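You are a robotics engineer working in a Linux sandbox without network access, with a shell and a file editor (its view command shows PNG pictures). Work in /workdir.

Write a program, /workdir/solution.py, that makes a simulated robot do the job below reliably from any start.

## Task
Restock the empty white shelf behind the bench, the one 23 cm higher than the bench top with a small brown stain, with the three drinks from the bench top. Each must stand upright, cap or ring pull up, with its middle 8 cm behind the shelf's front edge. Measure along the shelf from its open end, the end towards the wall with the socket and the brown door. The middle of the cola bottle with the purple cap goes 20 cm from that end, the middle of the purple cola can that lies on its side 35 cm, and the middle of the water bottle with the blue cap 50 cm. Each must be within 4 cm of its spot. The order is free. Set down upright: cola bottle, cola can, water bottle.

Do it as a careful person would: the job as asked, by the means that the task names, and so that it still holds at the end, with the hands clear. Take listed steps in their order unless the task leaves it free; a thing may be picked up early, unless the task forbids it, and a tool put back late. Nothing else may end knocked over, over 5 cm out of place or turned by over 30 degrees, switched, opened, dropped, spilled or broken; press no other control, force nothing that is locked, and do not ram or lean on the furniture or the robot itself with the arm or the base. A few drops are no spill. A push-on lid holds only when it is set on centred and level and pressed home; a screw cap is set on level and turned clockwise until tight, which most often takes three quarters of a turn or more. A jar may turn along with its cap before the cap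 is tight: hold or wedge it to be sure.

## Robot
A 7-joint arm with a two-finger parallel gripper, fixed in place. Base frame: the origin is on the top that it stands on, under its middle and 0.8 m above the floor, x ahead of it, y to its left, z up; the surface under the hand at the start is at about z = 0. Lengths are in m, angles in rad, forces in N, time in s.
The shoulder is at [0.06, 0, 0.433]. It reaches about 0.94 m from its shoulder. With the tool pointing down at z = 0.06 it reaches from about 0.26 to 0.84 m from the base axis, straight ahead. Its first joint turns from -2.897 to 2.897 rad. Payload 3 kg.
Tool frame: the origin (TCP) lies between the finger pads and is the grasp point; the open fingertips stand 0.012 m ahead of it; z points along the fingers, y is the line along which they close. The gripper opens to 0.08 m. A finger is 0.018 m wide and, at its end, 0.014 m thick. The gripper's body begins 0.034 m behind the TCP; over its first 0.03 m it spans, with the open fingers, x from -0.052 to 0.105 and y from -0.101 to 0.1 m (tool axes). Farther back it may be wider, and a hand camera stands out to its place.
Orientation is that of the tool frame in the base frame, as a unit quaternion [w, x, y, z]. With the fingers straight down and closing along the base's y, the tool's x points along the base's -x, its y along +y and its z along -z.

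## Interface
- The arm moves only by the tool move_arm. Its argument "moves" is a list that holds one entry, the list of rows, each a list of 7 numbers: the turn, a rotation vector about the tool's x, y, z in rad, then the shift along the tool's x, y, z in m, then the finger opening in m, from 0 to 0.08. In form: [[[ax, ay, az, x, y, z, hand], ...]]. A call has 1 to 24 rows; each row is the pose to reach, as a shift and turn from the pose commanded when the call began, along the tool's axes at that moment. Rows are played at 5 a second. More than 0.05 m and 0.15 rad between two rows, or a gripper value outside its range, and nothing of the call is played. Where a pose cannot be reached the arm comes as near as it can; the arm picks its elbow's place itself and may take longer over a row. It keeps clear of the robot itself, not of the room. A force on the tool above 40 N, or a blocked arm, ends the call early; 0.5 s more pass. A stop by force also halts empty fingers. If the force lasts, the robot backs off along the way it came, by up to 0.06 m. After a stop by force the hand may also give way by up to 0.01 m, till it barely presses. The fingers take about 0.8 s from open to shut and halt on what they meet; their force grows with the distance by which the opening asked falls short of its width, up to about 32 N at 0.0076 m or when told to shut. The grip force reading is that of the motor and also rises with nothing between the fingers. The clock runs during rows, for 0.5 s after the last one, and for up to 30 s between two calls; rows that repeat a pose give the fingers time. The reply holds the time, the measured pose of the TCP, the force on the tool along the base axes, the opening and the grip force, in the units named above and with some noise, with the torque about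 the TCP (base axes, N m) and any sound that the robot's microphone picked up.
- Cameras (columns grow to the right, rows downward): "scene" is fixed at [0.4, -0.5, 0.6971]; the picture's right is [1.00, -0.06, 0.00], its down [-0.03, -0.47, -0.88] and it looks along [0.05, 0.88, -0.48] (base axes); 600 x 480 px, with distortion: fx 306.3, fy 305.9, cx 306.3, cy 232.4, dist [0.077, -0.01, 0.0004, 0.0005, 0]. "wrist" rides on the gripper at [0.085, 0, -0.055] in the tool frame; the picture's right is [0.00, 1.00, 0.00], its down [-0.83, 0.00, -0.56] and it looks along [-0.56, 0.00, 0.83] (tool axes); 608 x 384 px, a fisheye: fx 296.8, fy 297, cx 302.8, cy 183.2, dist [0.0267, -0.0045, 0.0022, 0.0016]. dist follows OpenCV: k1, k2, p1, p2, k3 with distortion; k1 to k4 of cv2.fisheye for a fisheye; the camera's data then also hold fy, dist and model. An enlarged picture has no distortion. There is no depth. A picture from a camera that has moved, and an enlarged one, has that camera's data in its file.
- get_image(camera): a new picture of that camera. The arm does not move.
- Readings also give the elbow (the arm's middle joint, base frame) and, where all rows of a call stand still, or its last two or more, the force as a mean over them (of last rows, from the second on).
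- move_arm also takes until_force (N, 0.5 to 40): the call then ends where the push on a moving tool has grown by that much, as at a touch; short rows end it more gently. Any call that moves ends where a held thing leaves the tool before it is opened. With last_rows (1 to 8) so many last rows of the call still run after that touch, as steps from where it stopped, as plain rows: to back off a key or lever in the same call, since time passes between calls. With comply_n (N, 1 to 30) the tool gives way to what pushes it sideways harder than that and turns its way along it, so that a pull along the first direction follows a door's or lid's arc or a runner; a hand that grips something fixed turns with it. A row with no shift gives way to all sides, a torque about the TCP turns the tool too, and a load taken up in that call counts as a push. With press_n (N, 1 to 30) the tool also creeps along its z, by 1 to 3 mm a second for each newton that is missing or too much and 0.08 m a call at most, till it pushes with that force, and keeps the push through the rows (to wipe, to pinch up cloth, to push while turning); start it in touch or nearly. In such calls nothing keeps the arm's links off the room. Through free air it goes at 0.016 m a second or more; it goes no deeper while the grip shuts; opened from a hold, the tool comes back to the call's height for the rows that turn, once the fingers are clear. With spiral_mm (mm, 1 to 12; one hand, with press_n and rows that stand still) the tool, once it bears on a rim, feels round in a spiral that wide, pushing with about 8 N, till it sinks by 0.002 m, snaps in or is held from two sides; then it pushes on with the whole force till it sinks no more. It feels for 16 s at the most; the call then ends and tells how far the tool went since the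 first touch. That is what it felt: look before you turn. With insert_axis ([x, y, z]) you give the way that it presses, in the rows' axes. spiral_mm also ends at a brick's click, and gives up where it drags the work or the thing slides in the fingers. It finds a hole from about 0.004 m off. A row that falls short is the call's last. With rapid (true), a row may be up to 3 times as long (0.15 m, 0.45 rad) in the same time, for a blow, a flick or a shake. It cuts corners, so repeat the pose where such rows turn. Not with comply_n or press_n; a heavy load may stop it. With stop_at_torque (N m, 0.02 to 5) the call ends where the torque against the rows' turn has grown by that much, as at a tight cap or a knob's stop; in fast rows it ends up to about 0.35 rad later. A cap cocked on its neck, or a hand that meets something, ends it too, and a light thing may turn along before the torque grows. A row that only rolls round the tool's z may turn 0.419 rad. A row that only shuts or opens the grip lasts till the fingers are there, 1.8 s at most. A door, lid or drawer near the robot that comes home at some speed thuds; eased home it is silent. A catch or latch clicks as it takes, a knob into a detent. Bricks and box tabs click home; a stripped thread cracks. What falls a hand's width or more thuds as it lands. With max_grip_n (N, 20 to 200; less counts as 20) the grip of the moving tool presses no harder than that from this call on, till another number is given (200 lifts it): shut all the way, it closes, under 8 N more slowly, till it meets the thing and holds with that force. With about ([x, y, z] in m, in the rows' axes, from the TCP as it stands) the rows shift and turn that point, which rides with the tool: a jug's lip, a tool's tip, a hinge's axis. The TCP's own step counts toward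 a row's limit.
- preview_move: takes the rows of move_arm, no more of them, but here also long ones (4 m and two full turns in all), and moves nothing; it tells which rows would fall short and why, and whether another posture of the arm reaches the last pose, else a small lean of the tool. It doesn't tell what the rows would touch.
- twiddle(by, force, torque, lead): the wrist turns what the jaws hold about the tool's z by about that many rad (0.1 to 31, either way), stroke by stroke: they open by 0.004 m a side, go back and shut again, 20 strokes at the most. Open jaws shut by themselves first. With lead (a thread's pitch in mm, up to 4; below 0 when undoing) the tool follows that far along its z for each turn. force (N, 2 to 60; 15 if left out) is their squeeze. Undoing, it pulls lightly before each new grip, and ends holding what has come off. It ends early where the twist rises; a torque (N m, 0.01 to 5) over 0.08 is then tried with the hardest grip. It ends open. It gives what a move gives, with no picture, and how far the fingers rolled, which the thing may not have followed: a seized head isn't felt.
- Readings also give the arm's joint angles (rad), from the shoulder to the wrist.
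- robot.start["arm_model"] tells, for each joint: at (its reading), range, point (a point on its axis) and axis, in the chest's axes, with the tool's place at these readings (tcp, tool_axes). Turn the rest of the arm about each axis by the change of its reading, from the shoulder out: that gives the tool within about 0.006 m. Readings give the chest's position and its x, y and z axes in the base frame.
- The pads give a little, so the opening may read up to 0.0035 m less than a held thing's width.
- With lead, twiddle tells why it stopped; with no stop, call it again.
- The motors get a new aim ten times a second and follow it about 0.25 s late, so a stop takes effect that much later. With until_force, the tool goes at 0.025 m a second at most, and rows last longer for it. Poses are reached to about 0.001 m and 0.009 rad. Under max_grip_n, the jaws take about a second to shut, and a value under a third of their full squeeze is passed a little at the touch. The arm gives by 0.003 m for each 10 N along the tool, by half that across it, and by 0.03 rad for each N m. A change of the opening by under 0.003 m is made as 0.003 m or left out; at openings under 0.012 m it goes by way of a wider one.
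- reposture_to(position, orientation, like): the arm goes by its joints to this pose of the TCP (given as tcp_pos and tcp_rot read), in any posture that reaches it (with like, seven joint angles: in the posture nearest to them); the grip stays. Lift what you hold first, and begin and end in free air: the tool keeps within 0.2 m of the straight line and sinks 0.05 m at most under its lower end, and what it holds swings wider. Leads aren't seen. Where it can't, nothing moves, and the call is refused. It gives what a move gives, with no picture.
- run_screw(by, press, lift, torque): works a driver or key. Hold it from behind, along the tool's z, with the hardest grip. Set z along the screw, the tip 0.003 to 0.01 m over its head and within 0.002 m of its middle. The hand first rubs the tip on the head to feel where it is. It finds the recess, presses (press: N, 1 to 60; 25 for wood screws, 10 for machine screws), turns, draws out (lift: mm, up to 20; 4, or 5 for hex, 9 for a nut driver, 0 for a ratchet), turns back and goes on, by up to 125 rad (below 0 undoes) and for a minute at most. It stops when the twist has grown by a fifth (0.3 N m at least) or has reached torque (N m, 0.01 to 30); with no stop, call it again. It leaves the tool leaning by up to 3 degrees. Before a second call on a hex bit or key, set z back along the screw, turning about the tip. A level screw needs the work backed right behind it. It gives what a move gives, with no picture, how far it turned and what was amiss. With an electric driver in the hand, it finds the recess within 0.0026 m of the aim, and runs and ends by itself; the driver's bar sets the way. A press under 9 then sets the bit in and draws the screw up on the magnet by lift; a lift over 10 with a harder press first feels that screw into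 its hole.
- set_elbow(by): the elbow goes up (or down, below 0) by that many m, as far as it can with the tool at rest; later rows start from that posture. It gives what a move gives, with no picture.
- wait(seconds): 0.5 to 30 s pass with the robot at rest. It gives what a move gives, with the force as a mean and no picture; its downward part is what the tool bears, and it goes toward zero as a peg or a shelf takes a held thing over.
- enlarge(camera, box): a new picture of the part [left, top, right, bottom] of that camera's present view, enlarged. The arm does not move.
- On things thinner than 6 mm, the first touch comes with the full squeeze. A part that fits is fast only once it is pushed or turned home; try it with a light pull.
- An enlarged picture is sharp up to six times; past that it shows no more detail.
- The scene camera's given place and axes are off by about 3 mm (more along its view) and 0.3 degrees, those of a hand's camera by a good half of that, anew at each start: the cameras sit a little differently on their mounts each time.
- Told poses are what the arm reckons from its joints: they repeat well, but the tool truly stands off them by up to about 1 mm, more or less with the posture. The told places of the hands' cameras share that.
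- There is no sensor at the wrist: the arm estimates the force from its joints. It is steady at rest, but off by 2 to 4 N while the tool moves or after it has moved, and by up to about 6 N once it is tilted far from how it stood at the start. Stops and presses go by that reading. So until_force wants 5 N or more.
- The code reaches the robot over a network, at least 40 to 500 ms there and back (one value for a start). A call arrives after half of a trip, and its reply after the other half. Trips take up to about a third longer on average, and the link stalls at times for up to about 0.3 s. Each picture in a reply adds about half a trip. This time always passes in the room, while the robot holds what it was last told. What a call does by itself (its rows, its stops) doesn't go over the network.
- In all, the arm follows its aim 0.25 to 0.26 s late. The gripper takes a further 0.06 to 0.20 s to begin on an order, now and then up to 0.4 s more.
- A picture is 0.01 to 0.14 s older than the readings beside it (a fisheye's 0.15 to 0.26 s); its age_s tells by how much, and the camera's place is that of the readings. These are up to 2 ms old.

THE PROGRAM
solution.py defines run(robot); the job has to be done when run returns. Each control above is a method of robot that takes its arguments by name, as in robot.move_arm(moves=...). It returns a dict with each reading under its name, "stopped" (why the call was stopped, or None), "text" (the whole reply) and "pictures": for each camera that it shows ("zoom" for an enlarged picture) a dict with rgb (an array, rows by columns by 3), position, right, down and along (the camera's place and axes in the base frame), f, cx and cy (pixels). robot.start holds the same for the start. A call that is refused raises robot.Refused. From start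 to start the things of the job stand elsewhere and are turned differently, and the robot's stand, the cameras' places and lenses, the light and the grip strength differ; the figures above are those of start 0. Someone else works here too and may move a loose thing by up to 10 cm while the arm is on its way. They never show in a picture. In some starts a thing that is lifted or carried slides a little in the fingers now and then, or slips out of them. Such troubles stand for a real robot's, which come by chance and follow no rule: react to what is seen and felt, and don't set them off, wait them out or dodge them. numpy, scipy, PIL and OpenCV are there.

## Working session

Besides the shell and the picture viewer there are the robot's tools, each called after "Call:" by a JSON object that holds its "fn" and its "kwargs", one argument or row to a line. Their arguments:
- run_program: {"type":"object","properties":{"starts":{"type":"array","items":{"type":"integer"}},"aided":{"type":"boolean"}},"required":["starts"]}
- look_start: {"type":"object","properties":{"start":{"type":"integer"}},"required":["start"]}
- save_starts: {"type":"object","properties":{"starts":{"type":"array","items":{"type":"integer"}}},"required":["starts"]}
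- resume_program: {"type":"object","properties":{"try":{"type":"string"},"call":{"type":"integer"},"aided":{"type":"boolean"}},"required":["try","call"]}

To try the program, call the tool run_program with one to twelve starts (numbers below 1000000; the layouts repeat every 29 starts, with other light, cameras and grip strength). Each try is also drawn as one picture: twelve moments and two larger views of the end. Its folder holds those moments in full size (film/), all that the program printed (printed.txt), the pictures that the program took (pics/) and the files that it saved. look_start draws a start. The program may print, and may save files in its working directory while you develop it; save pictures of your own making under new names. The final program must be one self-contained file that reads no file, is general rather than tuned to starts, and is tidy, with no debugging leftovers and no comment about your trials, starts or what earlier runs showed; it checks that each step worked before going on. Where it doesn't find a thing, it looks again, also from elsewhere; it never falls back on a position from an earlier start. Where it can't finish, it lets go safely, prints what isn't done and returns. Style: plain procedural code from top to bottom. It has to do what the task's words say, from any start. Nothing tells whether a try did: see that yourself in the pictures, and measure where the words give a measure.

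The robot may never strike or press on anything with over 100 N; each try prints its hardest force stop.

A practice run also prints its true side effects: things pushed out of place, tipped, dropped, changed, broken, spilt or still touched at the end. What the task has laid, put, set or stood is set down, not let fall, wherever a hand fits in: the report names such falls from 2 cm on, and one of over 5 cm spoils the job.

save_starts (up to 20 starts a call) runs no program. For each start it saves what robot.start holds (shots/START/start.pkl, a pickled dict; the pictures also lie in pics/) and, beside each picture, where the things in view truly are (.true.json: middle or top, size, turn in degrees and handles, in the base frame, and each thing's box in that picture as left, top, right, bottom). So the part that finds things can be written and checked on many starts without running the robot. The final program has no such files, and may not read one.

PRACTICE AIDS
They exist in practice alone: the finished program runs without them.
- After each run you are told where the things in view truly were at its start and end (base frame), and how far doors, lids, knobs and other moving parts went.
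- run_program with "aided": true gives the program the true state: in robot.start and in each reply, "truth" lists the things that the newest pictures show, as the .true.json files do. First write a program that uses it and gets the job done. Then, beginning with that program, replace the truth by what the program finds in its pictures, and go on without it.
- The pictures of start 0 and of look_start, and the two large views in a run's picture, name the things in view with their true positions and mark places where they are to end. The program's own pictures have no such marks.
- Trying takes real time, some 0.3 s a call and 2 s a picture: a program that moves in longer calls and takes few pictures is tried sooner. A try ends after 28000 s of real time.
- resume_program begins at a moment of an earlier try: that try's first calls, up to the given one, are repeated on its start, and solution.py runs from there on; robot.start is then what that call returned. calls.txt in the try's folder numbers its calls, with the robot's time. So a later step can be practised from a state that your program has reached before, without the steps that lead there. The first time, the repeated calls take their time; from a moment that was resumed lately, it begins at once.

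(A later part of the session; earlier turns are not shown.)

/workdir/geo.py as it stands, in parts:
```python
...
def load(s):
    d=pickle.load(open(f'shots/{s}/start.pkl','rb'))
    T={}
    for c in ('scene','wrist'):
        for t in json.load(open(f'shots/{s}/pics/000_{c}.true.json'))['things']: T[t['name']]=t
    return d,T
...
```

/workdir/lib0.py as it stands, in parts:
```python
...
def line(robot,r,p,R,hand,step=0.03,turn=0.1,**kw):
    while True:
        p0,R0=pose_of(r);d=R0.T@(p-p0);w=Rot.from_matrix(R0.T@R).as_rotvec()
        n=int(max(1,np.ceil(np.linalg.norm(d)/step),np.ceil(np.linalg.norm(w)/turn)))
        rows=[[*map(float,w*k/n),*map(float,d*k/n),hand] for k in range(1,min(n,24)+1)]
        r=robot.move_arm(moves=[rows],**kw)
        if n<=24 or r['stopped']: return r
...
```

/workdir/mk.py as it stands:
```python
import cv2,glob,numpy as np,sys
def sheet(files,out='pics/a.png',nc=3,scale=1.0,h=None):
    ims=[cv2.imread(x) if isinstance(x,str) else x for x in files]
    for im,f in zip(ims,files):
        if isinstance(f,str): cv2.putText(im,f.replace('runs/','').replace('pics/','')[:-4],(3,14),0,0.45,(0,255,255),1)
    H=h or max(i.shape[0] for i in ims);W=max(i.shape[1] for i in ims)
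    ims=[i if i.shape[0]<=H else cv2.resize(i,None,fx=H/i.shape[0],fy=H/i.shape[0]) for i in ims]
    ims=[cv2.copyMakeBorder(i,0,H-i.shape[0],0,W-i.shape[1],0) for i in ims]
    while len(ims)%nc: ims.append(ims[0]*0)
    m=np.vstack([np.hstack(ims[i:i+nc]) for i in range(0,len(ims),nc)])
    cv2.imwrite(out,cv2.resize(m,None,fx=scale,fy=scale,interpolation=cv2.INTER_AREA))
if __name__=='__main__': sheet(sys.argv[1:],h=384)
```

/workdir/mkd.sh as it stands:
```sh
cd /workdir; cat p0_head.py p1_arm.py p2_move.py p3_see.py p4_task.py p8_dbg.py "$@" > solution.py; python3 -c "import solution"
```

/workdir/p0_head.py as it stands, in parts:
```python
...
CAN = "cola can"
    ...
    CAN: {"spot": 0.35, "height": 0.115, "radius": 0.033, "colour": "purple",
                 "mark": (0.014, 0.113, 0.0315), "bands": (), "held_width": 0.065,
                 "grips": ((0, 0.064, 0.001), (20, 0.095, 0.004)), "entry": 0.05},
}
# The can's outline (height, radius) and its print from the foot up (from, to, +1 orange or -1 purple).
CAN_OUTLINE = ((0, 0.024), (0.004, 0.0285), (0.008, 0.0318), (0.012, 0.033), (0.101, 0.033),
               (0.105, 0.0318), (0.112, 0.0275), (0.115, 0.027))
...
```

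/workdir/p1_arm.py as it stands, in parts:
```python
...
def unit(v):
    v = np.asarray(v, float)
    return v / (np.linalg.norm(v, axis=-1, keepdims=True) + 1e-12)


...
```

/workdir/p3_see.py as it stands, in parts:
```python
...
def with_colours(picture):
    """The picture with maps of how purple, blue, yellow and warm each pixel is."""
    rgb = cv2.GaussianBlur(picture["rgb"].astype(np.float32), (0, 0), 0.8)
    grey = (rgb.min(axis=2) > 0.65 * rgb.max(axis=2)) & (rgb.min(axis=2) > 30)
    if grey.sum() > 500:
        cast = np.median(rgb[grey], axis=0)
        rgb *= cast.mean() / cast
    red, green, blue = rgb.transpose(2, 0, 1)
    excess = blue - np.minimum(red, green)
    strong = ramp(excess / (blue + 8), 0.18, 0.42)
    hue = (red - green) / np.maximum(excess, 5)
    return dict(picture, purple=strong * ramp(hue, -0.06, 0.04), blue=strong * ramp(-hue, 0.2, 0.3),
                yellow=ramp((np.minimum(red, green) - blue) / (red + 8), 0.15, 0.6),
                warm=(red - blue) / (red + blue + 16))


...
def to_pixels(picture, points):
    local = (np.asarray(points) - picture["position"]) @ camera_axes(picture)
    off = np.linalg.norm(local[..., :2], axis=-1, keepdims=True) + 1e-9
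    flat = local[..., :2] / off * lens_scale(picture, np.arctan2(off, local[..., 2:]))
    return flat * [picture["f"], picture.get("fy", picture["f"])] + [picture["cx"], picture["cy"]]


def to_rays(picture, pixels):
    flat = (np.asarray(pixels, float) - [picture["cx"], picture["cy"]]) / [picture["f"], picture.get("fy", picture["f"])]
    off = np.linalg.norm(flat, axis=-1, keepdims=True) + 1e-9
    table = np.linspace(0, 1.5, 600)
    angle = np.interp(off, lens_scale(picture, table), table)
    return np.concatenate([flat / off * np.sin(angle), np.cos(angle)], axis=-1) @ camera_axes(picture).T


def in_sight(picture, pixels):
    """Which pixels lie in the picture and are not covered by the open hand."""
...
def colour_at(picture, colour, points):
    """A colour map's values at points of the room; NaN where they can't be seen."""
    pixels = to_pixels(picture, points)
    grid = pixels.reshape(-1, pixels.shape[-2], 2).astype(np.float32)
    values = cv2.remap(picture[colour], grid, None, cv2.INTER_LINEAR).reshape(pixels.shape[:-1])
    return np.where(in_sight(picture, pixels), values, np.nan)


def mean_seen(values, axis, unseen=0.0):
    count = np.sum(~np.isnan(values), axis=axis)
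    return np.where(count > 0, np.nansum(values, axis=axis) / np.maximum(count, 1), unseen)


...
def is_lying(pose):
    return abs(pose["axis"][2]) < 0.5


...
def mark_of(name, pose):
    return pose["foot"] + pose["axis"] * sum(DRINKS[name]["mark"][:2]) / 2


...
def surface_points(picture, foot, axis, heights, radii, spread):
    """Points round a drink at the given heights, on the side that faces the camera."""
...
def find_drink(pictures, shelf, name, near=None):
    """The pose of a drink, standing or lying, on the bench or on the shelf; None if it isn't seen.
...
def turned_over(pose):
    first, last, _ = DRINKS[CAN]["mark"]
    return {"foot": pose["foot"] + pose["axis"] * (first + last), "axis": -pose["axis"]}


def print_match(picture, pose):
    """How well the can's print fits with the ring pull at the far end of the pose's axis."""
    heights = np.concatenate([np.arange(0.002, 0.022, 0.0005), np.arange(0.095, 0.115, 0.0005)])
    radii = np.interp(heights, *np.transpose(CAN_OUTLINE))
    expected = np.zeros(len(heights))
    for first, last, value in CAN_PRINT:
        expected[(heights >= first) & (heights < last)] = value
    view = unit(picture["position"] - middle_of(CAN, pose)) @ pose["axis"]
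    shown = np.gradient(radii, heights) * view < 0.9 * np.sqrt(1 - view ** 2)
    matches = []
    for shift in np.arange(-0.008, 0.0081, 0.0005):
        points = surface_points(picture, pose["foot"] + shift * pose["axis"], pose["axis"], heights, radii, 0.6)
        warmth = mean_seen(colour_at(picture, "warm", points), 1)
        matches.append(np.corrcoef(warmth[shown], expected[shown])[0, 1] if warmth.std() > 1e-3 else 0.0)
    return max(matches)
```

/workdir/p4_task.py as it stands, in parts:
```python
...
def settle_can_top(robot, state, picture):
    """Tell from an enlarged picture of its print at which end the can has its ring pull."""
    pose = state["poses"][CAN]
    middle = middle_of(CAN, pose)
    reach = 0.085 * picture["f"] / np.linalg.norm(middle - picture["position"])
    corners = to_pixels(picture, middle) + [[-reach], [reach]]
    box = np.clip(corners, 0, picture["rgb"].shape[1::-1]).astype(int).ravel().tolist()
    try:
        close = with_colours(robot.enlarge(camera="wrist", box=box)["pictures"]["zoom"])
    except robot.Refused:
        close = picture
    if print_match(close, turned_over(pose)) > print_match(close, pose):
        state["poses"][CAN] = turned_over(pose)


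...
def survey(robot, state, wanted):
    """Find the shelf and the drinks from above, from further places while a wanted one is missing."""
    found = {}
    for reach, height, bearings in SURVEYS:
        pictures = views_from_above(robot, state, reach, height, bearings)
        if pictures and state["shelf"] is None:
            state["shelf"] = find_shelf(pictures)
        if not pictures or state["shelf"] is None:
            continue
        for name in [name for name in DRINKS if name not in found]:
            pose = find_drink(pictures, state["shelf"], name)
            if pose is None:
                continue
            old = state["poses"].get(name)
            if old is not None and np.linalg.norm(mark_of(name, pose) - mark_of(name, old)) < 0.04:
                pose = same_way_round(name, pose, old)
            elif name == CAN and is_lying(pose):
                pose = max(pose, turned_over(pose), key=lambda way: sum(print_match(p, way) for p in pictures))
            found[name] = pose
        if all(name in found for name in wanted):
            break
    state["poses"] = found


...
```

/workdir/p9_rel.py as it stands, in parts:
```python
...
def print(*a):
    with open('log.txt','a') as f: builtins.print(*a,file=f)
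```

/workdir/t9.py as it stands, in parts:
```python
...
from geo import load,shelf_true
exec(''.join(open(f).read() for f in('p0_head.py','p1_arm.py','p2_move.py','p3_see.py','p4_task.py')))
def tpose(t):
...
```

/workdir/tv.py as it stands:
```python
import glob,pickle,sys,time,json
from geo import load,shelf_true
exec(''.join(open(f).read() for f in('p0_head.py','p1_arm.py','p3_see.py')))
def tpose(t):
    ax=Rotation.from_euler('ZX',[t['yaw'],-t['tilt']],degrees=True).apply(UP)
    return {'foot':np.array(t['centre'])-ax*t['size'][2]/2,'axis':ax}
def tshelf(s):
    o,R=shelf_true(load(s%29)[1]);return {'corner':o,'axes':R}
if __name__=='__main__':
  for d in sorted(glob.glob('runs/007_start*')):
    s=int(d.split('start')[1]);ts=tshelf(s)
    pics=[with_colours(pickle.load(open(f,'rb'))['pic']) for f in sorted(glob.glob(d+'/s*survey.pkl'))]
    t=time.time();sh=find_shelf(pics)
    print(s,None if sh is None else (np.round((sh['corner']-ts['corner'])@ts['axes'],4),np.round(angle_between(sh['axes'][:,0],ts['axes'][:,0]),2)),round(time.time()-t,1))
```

```bash
cd /workdir && grep -E '^==|STOP|REFUSED' runs/011_start101/log.txt | cut -c1-250 | sed -n 1,70p
```

```text
== survey ['cola bottle', 'water bottle', 'cola can']
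== shelf (array([ 0.6167, -0.3223,  0.    ]), np.float64(-0.24))
== found {'cola bottle': '[0.327 0.241 0.   ] [0. 0. 1.]', 'water bottle': '[0.578 0.487 0.   ] [0. 0. 1.]', 'cola can': '[0.357 0.571 0.033] [-0.03 -1.   -0.  ]'}
==== restock cola bottle
== plan cola bottle ((40, 0.218, 0.0), 320, -15, array([ 1.28, -0.12, -0.04,  2.67, -0.89,  1.18, -0.6 ]), array([ 0.48, -0.55, -0.74,  2.61, -1.47,  0.29, -1.91])) 0.2s
== look cola bottle True {'cola bottle': '[0.329 0.243 0.   ] [0. 0. 1.]', 'water bottle': '[0.578 0.487 0.   ] [0. 0. 1.]', 'cola can': '[0.357 0.571 0.033] [-0.03 -1.   -0.  ]'}
== look cola bottle True {'cola bottle': '[0.329 0.243 0.   ] [0. 0. 1.]', 'water bottle': '[0.578 0.487 0.   ] [0. 0. 1.]', 'cola can': '[0.357 0.571 0.033] [-0.03 -1.   -0.  ]'}
23 move_arm 38.7 [0.6973, -0.1224, 0.4474] w 0.0308 F [2.7, -0.2, -2.0] STOP stopped in row 18: the force on the tool changed by as much as was asked; the commanded pose now lies on the row's line, as far along as the tool got  
== look cola bottle True {'water bottle': '[0.578 0.487 0.   ] [0. 0. 1.]', 'cola can': '[0.357 0.571 0.033] [-0.03 -1.   -0.  ]', 'cola bottle': '[ 0.696 -0.122  0.23 ] [0. 0. 1.]'}
==== restock water bottle
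== plan water bottle ((40, 0.207, 0.0), 0, -5, array([ 1.36,  0.48, -0.54,  1.98, -1.23,  0.46, -1.13]), array([ 0.78, -0.35, -0.37,  2.52, -1.37,  0.48, -1.55])) 0.2s
== look water bottle True {'water bottle': '[0.581 0.494 0.   ] [0. 0. 1.]', 'cola can': '[0.357 0.571 0.033] [-0.03 -1.   -0.  ]', 'cola bottle': '[ 0.696 -0.122  0.23 ] [0. 0. 1.]'}
== look water bottle True {'water bottle': '[0.581 0.493 0.   ] [0. 0. 1.]', 'cola can': '[0.357 0.571 0.033] [-0.03 -1.   -0.  ]', 'cola bottle': '[ 0.696 -0.122  0.23 ] [0. 0. 1.]'}
41 move_arm 71.3 [0.6987, 0.1779, 0.4364] w 0.0312 F [2.5, -0.4, -0.2] STOP stopped in row 19: the force on the tool changed by as much as was asked; the commanded pose now lies on the row's line, as far along as the tool got  
== look water bottle True {'cola can': '[0.357 0.571 0.033] [-0.03 -1.   -0.  ]', 'cola bottle': '[ 0.693 -0.114  0.23 ] [0. 0. 1.]', 'water bottle': '[0.698 0.179 0.23 ] [0. 0. 1.]'}
==== restock cola can
== plan cola can ((0, 0.064, 0.001), 0, -15, array([ 0.4 ,  0.36,  0.67,  2.06, -0.3 ,  0.82, -0.29]), array([ 0.46, -0.03, -0.1 ,  2.78, -2.48,  1.25, -0.24])) 0.2s
== print 0.55
== print 0.46
== look cola can True {'cola can': '[0.355 0.444 0.033] [0. 1. 0.]', 'cola bottle': '[ 0.693 -0.114  0.23 ] [0. 0. 1.]', 'water bottle': '[0.698 0.179 0.23 ] [0. 0. 1.]'}
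== plan cola can ((0, 0.064, 0.001), 0, -15, array([ 0.14,  0.48,  0.96,  2.04, -0.51,  0.88, -3.32]), array([ 0.46, -0.03, -0.1 ,  2.78, -2.48,  1.25, -0.24])) 0.2s
== print 0.79
== print 0.77
== look cola can True {'cola can': '[0.355 0.576 0.033] [-0. -1. -0.]', 'cola bottle': '[ 0.693 -0.114  0.23 ] [0. 0. 1.]', 'water bottle': '[0.698 0.179 0.23 ] [0. 0. 1.]'}
== plan cola can ((0, 0.064, 0.001), 0, -15, array([ 0.23,  0.44,  0.87,  2.03, -0.45,  0.86, -0.22]), array([ 0.46, -0.03, -0.1 ,  2.78, -2.48,  1.25, -0.24])) 0.2s
== print 0.56
== print 0.48
== look cola can True {'cola can': '[0.355 0.444 0.033] [-0.  1.  0.]', 'cola bottle': '[ 0.693 -0.114  0.23 ] [0. 0. 1.]', 'water bottle': '[0.698 0.179 0.23 ] [0. 0. 1.]'}
== plan cola can ((0, 0.064, 0.001), 0, -15, array([ 0.14,  0.48,  0.96,  2.04, -0.51,  0.88, -3.33]), array([ 0.46, -0.03, -0.1 ,  2.78, -2.48,  1.25, -0.24])) 0.2s
== print 0.79
== print 0.78
== look cola can True {'cola can': '[0.355 0.576 0.033] [ 0. -1. -0.]', 'cola bottle': '[ 0.693 -0.114  0.23 ] [0. 0. 1.]', 'water bottle': '[0.698 0.179 0.23 ] [0. 0. 1.]'}
== survey ['cola bottle', 'water bottle', 'cola can']
== found {'cola bottle': '[ 0.692 -0.123  0.23 ] [0. 0. 1.]', 'water bottle': '[0.697 0.177 0.23 ] [0. 0. 1.]', 'cola can': '[0.356 0.571 0.033] [-0.04 -1.   -0.  ]'}
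==== restock cola bottle
==== restock water bottle
==== restock cola can
== plan cola can ((0, 0.064, 0.001), 0, -15, array([ 0.21,  0.43,  0.87,  2.05, -0.44,  0.85, -0.19]), array([ 0.46, -0.03, -0.1 ,  2.78, -2.48,  1.25, -0.24])) 0.2s
== print 0.55
== print 0.46
== look cola can True {'cola bottle': '[ 0.692 -0.123  0.23 ] [0. 0. 1.]', 'water bottle': '[0.697 0.177 0.23 ] [0. 0. 1.]', 'cola can': '[0.355 0.444 0.033] [0. 1. 0.]'}
== plan cola can ((0, 0.064, 0.001), 0, -15, array([ 0.14,  0.48,  0.96,  2.04, -0.52,  0.88, -3.32]), array([ 0.46, -0.03, -0.1 ,  2.78, -2.48,  1.25, -0.24])) 0.2s
== print 0.8
== print 0.77
== look cola can True {'cola bottle': '[ 0.692 -0.123  0.23 ] [0. 0. 1.]', 'water bottle': '[0.697 0.177 0.23 ] [0. 0. 1.]', 'cola can': '[0.356 0.577 0.033] [-0.01 -1.   -0.  ]'}
== plan cola can ((0, 0.064, 0.001), 0, -15, array([ 0.23,  0.45,  0.87,  2.03, -0.45,  0.86, -0.21]), array([ 0.46, -0.03, -0.1 ,  2.78, -2.48,  1.25, -0.24])) 0.2s
== print 0.56
== print 0.47
== look cola can True {'cola bottle': '[ 0.692 -0.123  0.23 ] [0. 0. 1.]', 'water bottle': '[0.697 0.177 0.23 ] [0. 0. 1.]', 'cola can': '[0.356 0.444 0.033] [-0.02  1.    0.  ]'}
== plan cola can ((0, 0.064, 0.001), 0, -15, array([ 0.14,  0.48,  0.96,  2.04, -0.51,  0.88, -3.34]), array([ 0.46, -0.03, -0.1 ,  2.78, -2.48,  1.25, -0.24])) 0.2s
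== print 0.8
== print 0.79
== look cola can True {'cola bottle': '[ 0.692 -0.123  0.23 ] [0. 0. 1.]', 'water bottle': '[0.697 0.177 0.23 ] [0. 0. 1.]', 'cola can': '[0.354 0.576 0.033] [ 0. -1. -0.]'}
== survey ['cola bottle', 'water bottle', 'cola can']
== found {'cola bottle': '[ 0.693 -0.122  0.23 ] [0. 0. 1.]', 'water bottle': '[0.697 0.177 0.23 ] [0. 0. 1.]', 'cola can': '[0.357 0.572 0.033] [-0.04 -1.   -0.  ]'}
==== restock cola bottle
==== restock water bottle
==== restock cola can
== plan cola can ((0, 0.064, 0.001), 0, -15, array([ 0.22,  0.43,  0.87,  2.05, -0.44,  0.85, -0.2 ]), array([ 0.46, -0.03, -0.1 ,  2.78, -2.48,  1.25, -0.24])) 0.2s
== print 0.53
== print 0.45
== look cola can True {'cola bottle': '[ 0.693 -0.122  0.23 ] [0. 0. 1.]', 'water bottle': '[0.697 0.177 0.23 ] [0. 0. 1.]', 'cola can': '[0.356 0.444 0.033] [0. 1. 0.]'}
== plan cola can ((0, 0.064, 0.001), 0, -15, array([ 0.14,  0.48,  0.96,  2.04, -0.52,  0.88, -3.32]), array([ 0.46, -0.03, -0.1 ,  2.78, -2.48,  1.25, -0.24])) 0.2s
== print 0.77
== print 0.75
== look cola can True {'cola bottle': '[ 0.693 -0.122  0.23 ] [0. 0. 1.]', 'water bottle': '[0.697 0.177 0.23 ] [0. 0. 1.]', 'cola can': '[0.354 0.576 0.033] [ 0.01 -1.   -0.  ]'}
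== plan cola can ((0, 0.064, 0.001), 0, -15, array([ 0.23,  0.44,  0.87,  2.03, -0.45,  0.86, -0.23]), array([ 0.46, -0.03, -0.1 ,  2.78, -2.48,  1.25, -0.24])) 0.2s
== print 0.55
== print 0.47
== look cola can True {'cola bottle': '[ 0.693 -0.122  0.23 ] [0. 0. 1.]', 'water bottle': '[0.697 0.177 0.23 ] [0. 0. 1.]', 'cola can': '[0.356 0.445 0.033] [-0.01  1.    0.  ]'}
```

```bash
cd /workdir && cat > t6.py <<'E'
from tv import *
from mk import sheet
import matplotlib;matplotlib.use('Agg')
import matplotlib.pyplot as plt
fs=sorted(glob.glob('runs/011_start101/s*zoom.pkl'))[:2]+sorted(glob.glob('runs/011_start133/s*zoom.pkl'))
print(fs)
fig,ax=plt.subplots(2,len(fs),figsize=(18,9))
for k,f in enumerate(fs):
    D=pickle.load(open(f,'rb'));p=with_colours(D['pic']);T={t['name']:t for t in D['truth']};tp=tpose(T[CAN])
    h=np.arange(-0.01,0.125,0.0003);r=np.interp(h,*np.transpose(CAN_OUTLINE))
    P=surface_points(p,tp['foot'],tp['axis'],h,r,0.6)
    ax[0,k].imshow(p['rgb'])
    ax[1,k].plot(h,mean_seen(colour_at(p,'warm',P),1));ax[1,k].plot(h,mean_seen(colour_at(p,'purple',P),1));ax[1,k].grid()
plt.tight_layout();plt.savefig('pics/a.png',dpi=100)
E
python3 t6.py
```

```text
Traceback (most recent call last):
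  File "/workdir/t6.py", line 3, in <module>
    import matplotlib;matplotlib.use('Agg')
    ^^^^^^^^^^^^^^^^^
ModuleNotFoundError: No module named 'matplotlib'
```

View /workdir/pics/a.png

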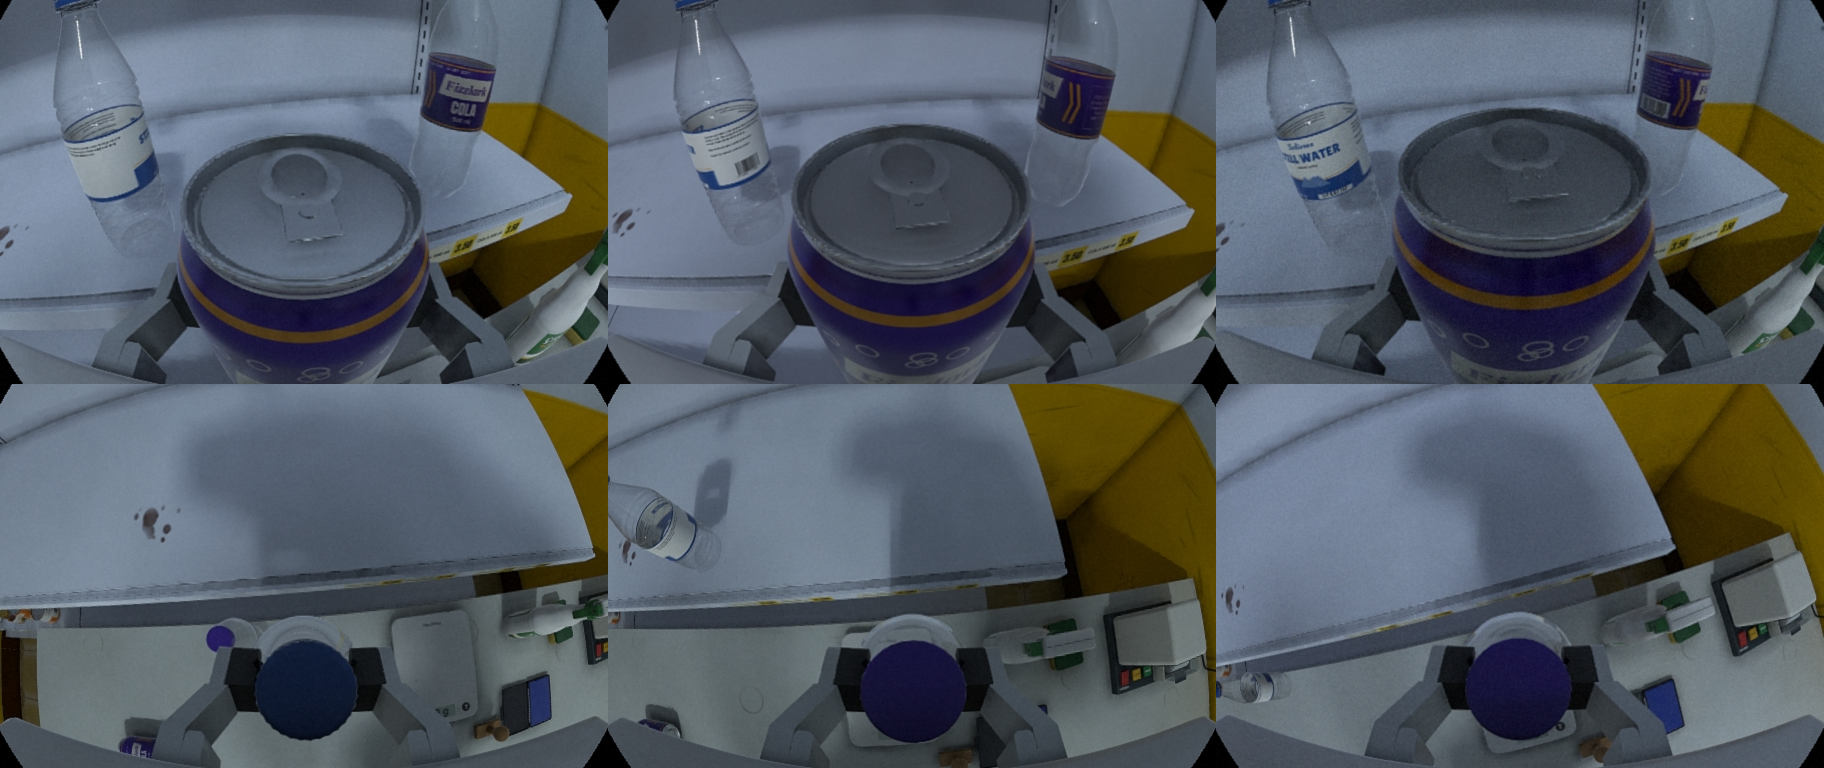

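```bash
cd /workdir && cat > t6.py <<'E'
from tv import *
from mk import sheet
fs=sorted(glob.glob('runs/011_start101/s*zoom.pkl'))[:2]+sorted(glob.glob('runs/011_start133/s*zoom.pkl'))
print(fs);top=[];bot=[]
for k,f in enumerate(fs):
    D=pickle.load(open(f,'rb'));p=with_colours(D['pic']);T={t['name']:t for t in D['truth']};tp=tpose(T[CAN])
    h=np.arange(-0.01,0.125,0.0003);r=np.interp(h,*np.transpose(CAN_OUTLINE))
    P=surface_points(p,tp['foot'],tp['axis'],h,r,0.6)
    print(p['rgb'].shape)
    top.append(cv2.resize(np.clip(p['rgb'][...,::-1]*1.3,0,255).astype(np.uint8),(450,450)))
    im=np.full((300,450,3),255,np.uint8)
    for x in range(0,130,10): cv2.line(im,(int((x/1000+0.01)/0.0003),0),(int((x/1000+0.01)/0.0003),300),(220,220,220))
    for c,col in (('warm',(0,100,255)),('purple',(255,0,100))):
        v=mean_seen(colour_at(p,c,P),1);cv2.polylines(im,[np.stack([np.arange(len(v)),170-150*v],1).astype(np.int32)],False,col)
    bot.append(im)
cv2.imwrite('pics/a.png',np.vstack([np.hstack(top),np.hstack(bot)]))
E
python3 t6.py
```

```text
['runs/011_start101/s12_zoom.pkl', 'runs/011_start101/s14_zoom.pkl', 'runs/011_start133/s12_zoom.pkl', 'runs/011_start133/s14_zoom.pkl', 'runs/011_start133/s17_zoom.pkl']
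(608, 608, 3)
(608, 608, 3)
(608, 608, 3)
(608, 608, 3)
(608, 608, 3)
```

View /workdir/pics/a.png

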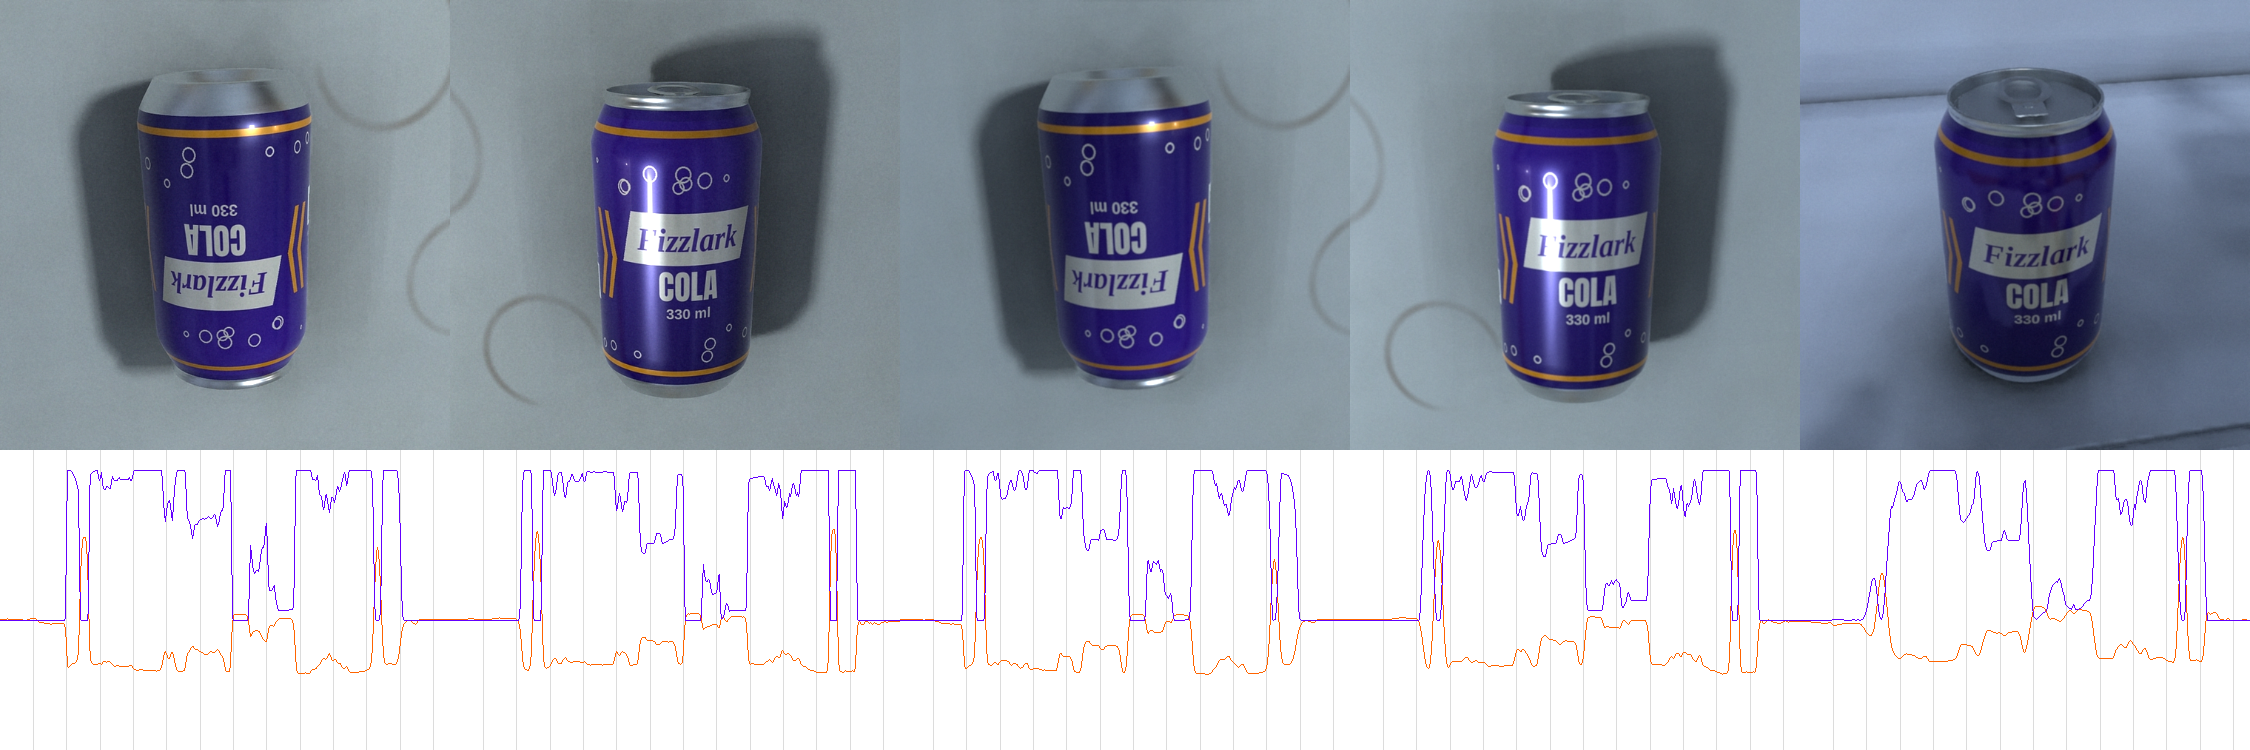

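```bash
cd /workdir && cat > t6.py <<'E'
from tv import *
fs=sorted(glob.glob('runs/011_start1*/s*zoom.pkl'))
h=np.arange(0.004,0.116,0.002);W=[];PR=[]
hh=np.arange(0.005,0.116,0.001)
for k,f in enumerate(fs):
    D=pickle.load(open(f,'rb'));p=with_colours(D['pic']);T={t['name']:t for t in D['truth']};tp=tpose(T[CAN])
    if not is_lying(tp): continue
    side=unit(np.cross(tp['axis'],p['position']-tp['foot']));s=np.arange(-0.04,0.04,0.0002)
    P=tp['foot']+h[:,None,None]*tp['axis']+s[None,:,None]*side
    v=colour_at(p,'purple',P)>0.3
    W.append([ (s[r][-1]-s[r][0])/2 if r.any() else 0 for r in v])
    r=np.interp(hh,*np.transpose(CAN_OUTLINE));PR.append(mean_seen(colour_at(p,'purple',surface_points(p,tp['foot'],tp['axis'],hh,r,1.05)),1))
W=np.array(W)
print([(round(a,3),round(b,4),round(c,4)) for a,b,c in zip(h.tolist(),W[0].tolist(),W[1].tolist()) if a<0.03 or a>0.085])
print([(int(round(a*1000)),round(b,2)) for a,b in zip(hh.tolist(),np.mean(PR,0).tolist())])
E
python3 t6.py
```

```text
[(0.004, 0.0, 0.0277), (0.006, 0.0, 0.0256), (0.008, 0.0, 0.0261), (0.01, 0.0, 0.0288), (0.012, 0.0012, 0.0302), (0.014, 0.0308, 0.0307), (0.016, 0.0293, 0.0305), (0.018, 0.0157, 0.0305), (0.02, 0.0314, 0.0304), (0.022, 0.0306, 0.0305), (0.024, 0.0306, 0.0309), (0.026, 0.0315, 0.0311), (0.028, 0.0308, 0.0312), (0.086, 0.0323, 0.0323), (0.088, 0.0323, 0.0324), (0.09, 0.0323, 0.0322), (0.092, 0.0324, 0.0324), (0.094, 0.0323, 0.0325), (0.096, 0.0323, 0.0325), (0.098, 0.0322, 0.0325), (0.1, 0.032, 0.0319), (0.102, 0.0317, 0.0195), (0.104, 0.031, 0.0268), (0.106, 0.0302, 0.0294), (0.108, 0.0289, 0.0283), (0.11, 0.0272, 0.027), (0.112, 0.0243, 0.0), (0.114, 0.0228, 0.0)]
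[(5, 0.0), (6, 0.0), (7, 0.0), (8, 0.14), (9, 0.24), (10, 0.45), (11, 0.48), (12, 0.44), (13, 0.44), (14, 0.38), (15, 0.39), (16, 0.41), (17, 0.47), (18, 0.66), (19, 0.7), (20, 0.87), (21, 0.88), (22, 0.85), (23, 0.83), (24, 0.84), (25, 0.87), (26, 0.88), (27, 0.88), (28, 0.91), (29, 0.91), (30, 0.91), (31, 0.91), (32, 0.92), (33, 0.92), (34, 0.93), (35, 0.93), (36, 0.95), (37, 0.91), (38, 0.91), (39, 0.89), (40, 0.86), (41, 0.85), (42, 0.82), (43, 0.84), (44, 0.82), (45, 0.8), (46, 0.74), (47, 0.65), (48, 0.63), (49, 0.6), (50, 0.58), (51, 0.6), (52, 0.61), (53, 0.61), (54, 0.63), (55, 0.66), (56, 0.69), (57, 0.7), (58, 0.64), (59, 0.66), (60, 0.51), (61, 0.37), (62, 0.22), (63, 0.25), (64, 0.23), (65, 0.27), (66, 0.3), (67, 0.3), (68, 0.31), (69, 0.27), (70, 0.28), (71, 0.22), (72, 0.25), (73, 0.21), (74, 0.21), (75, 0.23), (76, 0.28), (77, 0.42), (78, 0.48), (79, 0.65), (80, 0.81), (81, 0.94), (82, 0.93), (83, 0.94), (84, 0.92), (85, 0.9), (86, 0.87), (87, 0.87), (88, 0.86), (89, 0.84), (90, 0.87), (91, 0.83), (92, 0.88), (93, 0.88), (94, 0.92), (95, 0.93), (96, 0.95), (97, 0.96), (98, 0.94), (99, 0.9), (100, 0.74), (101, 0.68), (102, 0.64), (103, 0.65), (104, 0.47), (105, 0.49), (106, 0.32), (107, 0.5), (108, 0.67), (109, 0.65), (110, 0.54), (111, 0.49), (112, 0.29), (113, 0.19), (114, 0.0), (115, 0.0)]
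```

```bash
cd /workdir && python3 - <<'E'
s=open('p3_see.py').read()
a=s.index('def print_match')
s=s[:a]+'''def print_misfit(picture, pose):
    """How far the picture is from the can's outline and print, were it to have this pose."""
    centre = mark_of(CAN, pose)
    distance = np.linalg.norm(centre - picture["position"])
    steps = np.arange(-100, 101) * 0.0008 * picture["f"] / distance
    pixels = to_pixels(picture, centre) + np.stack(np.meshgrid(steps, steps), axis=-1)
    purple = cv2.remap(picture["purple"], pixels.astype(np.float32), None, cv2.INTER_LINEAR)
    eye, rays = picture["position"] - pose["foot"], to_rays(picture, pixels[8:-8, 8:-8])
    rise, closing = rays @ pose["axis"], rays @ eye
    hit = np.zeros(rise.shape)
    for far in np.arange(distance + 0.07, distance - 0.07, -0.001):
        height = eye @ pose["axis"] + far * rise
        radius = np.interp(height, *np.transpose(CAN_OUTLINE), left=0, right=0)
        hit = np.where(eye @ eye + 2 * far * closing + far ** 2 - height ** 2 < radius ** 2, height, hit)
    expected = np.zeros(hit.shape, np.float32)
    for first, last, share in CAN_PRINT:
        expected[(hit > first) & (hit < last)] = share
    return cv2.matchTemplate(purple, cv2.GaussianBlur(expected, (0, 0), 1), cv2.TM_SQDIFF).min()


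def right_way_round(pictures, pose):
    """The can's pose with its axis towards the ring pull, told by the shoulder and print at that end."""
    pictures = [picture for picture in pictures if in_sight(picture, to_pixels(picture, mark_of(CAN, pose)))]
    return min(pose, turned_over(pose), key=lambda way: sum(print_misfit(picture, way) for picture in pictures))
'''
s=s.replace('maps of how purple, blue, yellow and warm each pixel is','maps of how purple, blue and yellow each pixel is').replace(''', 0.15, 0.6),
                warm=(red - blue) / (red + blue + 16))''',''', 0.15, 0.6))''')
open('p3_see.py','w').write(s)
h=open('p0_head.py').read()
a=h.index("# The can's outline");b=h.index('\n# Balls')
h=h[:a]+'''# The can's outline (height, radius) and its print from the foot up (from, to, share of purple).
CAN_OUTLINE = ((0, 0.024), (0.01, 0.0325), (0.097, 0.0325), (0.103, 0.0305), (0.111, 0.0262), (0.115, 0.027))
CAN_PRINT = ((0.01, 0.111, 0.9), (0.0142, 0.0168, 0), (0.046, 0.06, 0.7), (0.06, 0.078, 0.45), (0.102, 0.105, 0))
'''+h[b:]
h=h.replace('(0.014, 0.113, 0.0315)','(0.012, 0.112, 0.0315)')
open('p0_head.py','w').write(h)
s=open('p4_task.py').read()
s=s.replace('''    if print_match(close, turned_over(pose)) > print_match(close, pose):
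        state["poses"][CAN] = turned_over(pose)
''','''    state["poses"][CAN] = right_way_round([close], pose)
''').replace('''max(pose, turned_over(pose), key=lambda way: sum(print_match(p, way) for p in pictures))''','right_way_round(pictures, pose)')
open('p4_task.py','w').write(s)
s=open('p8_dbg.py').read().replace('print_match','print_misfit');open('p8_dbg.py','w').write(s)
E
cat > t10.py <<'E'
from tv import *
import collections
R=collections.defaultdict(list)
for d in sorted(sum([glob.glob(a) for a in sys.argv[1:]],[])):
    s=int(d.split('start')[1]);ts=tshelf(s);last=None
    for f in sorted(glob.glob(d+'/s*.pkl')):
        D=pickle.load(open(f,'rb'));T={t['name']:t for t in D['truth']}
        if CAN not in T or 'held' in f or ('survey' not in f and D['job']!=CAN): continue
        p=with_colours(D['pic']);tp=tpose(T[CAN])
        if not in_sight(p,to_pixels(p,mark_of(CAN,tp))): continue
        if 'zoom' in f: pose=last
        else: pose=last=find_drink([p],ts,CAN,tp)
        if pose is None: continue
        if pose['axis']@tp['axis']<0: pose=turned_over(pose)
        t0=time.time();a,b=print_misfit(p,pose),print_misfit(p,turned_over(pose))
        R[(f[5:8],f.split('_')[-1],bool(is_lying(tp)),bool(D['tool'][:,0]@tp['axis']>0) or 'survey' in f)].append(b/a)
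for k,v in R.items(): print(k,len(v),np.round(np.percentile(v,[0,10,50,100]),2))
print(time.time()-t0)
E
python3 t10.py 'runs/007_start*' 'runs/011_start*'
```

```text
('007', 'survey.pkl', True, True) 27 [1.22 1.4  1.53 1.75]
('007', 'look.pkl', True, True) 12 [1.49 1.54 1.58 1.65]
('007', 'zoom.pkl', True, True) 12 [1.43 1.54 1.6  1.66]
('007', 'look.pkl', False, True) 12 [1.31 1.33 1.36 1.42]
('011', 'survey.pkl', True, True) 24 [1.52 1.55 1.67 1.87]
('011', 'look.pkl', True, False) 13 [1.58 1.67 1.7  1.74]
('011', 'zoom.pkl', True, False) 13 [1.58 1.58 1.62 1.67]
('011', 'look.pkl', True, True) 15 [1.35 1.42 1.51 1.62]
('011', 'zoom.pkl', True, True) 13 [1.56 1.58 1.61 1.69]
('011', 'look.pkl', False, True) 2 [1.35 1.35 1.36 1.37]
('011', 'zoom.pkl', False, True) 2 [1.37 1.38 1.39 1.4 ]
('011', 'survey.pkl', False, True) 6 [1.08 1.1  1.13 1.26]
0.07345247268676758
```

```bash
cd /workdir && sh mkd.sh && cat > t11.py <<'E'
import sys,glob,re
for d in sorted(glob.glob(f'runs/{sys.argv[1]}_start*'),key=lambda d:int(d.split('start')[1])):
    L=open(d+'/log.txt').read().split('\n')
    c=lambda k:sum(k in l for l in L)
    odd=[l[:150] for l in L if ('STOP' in l and 'changed by as much' not in l) or 'REFUSED' in l or 'False' in l or 'None' in l or 'Trace' in l]
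    dev=max(float(x) for l in L for x in re.findall(r'dev (\S+)',l))
    pr=[float(l.split()[-1]) for l in L if l.startswith('== print')]
    print(d[5:],'surveys',c('== survey'),'plans',c('== plan'),'touch',c('changed by as much'),'dev',dev,'print',[round(pr[i+1]/pr[i],2) for i in range(0,len(pr),2)],*odd,sep=' ')
E
```

```text
(no output)
```

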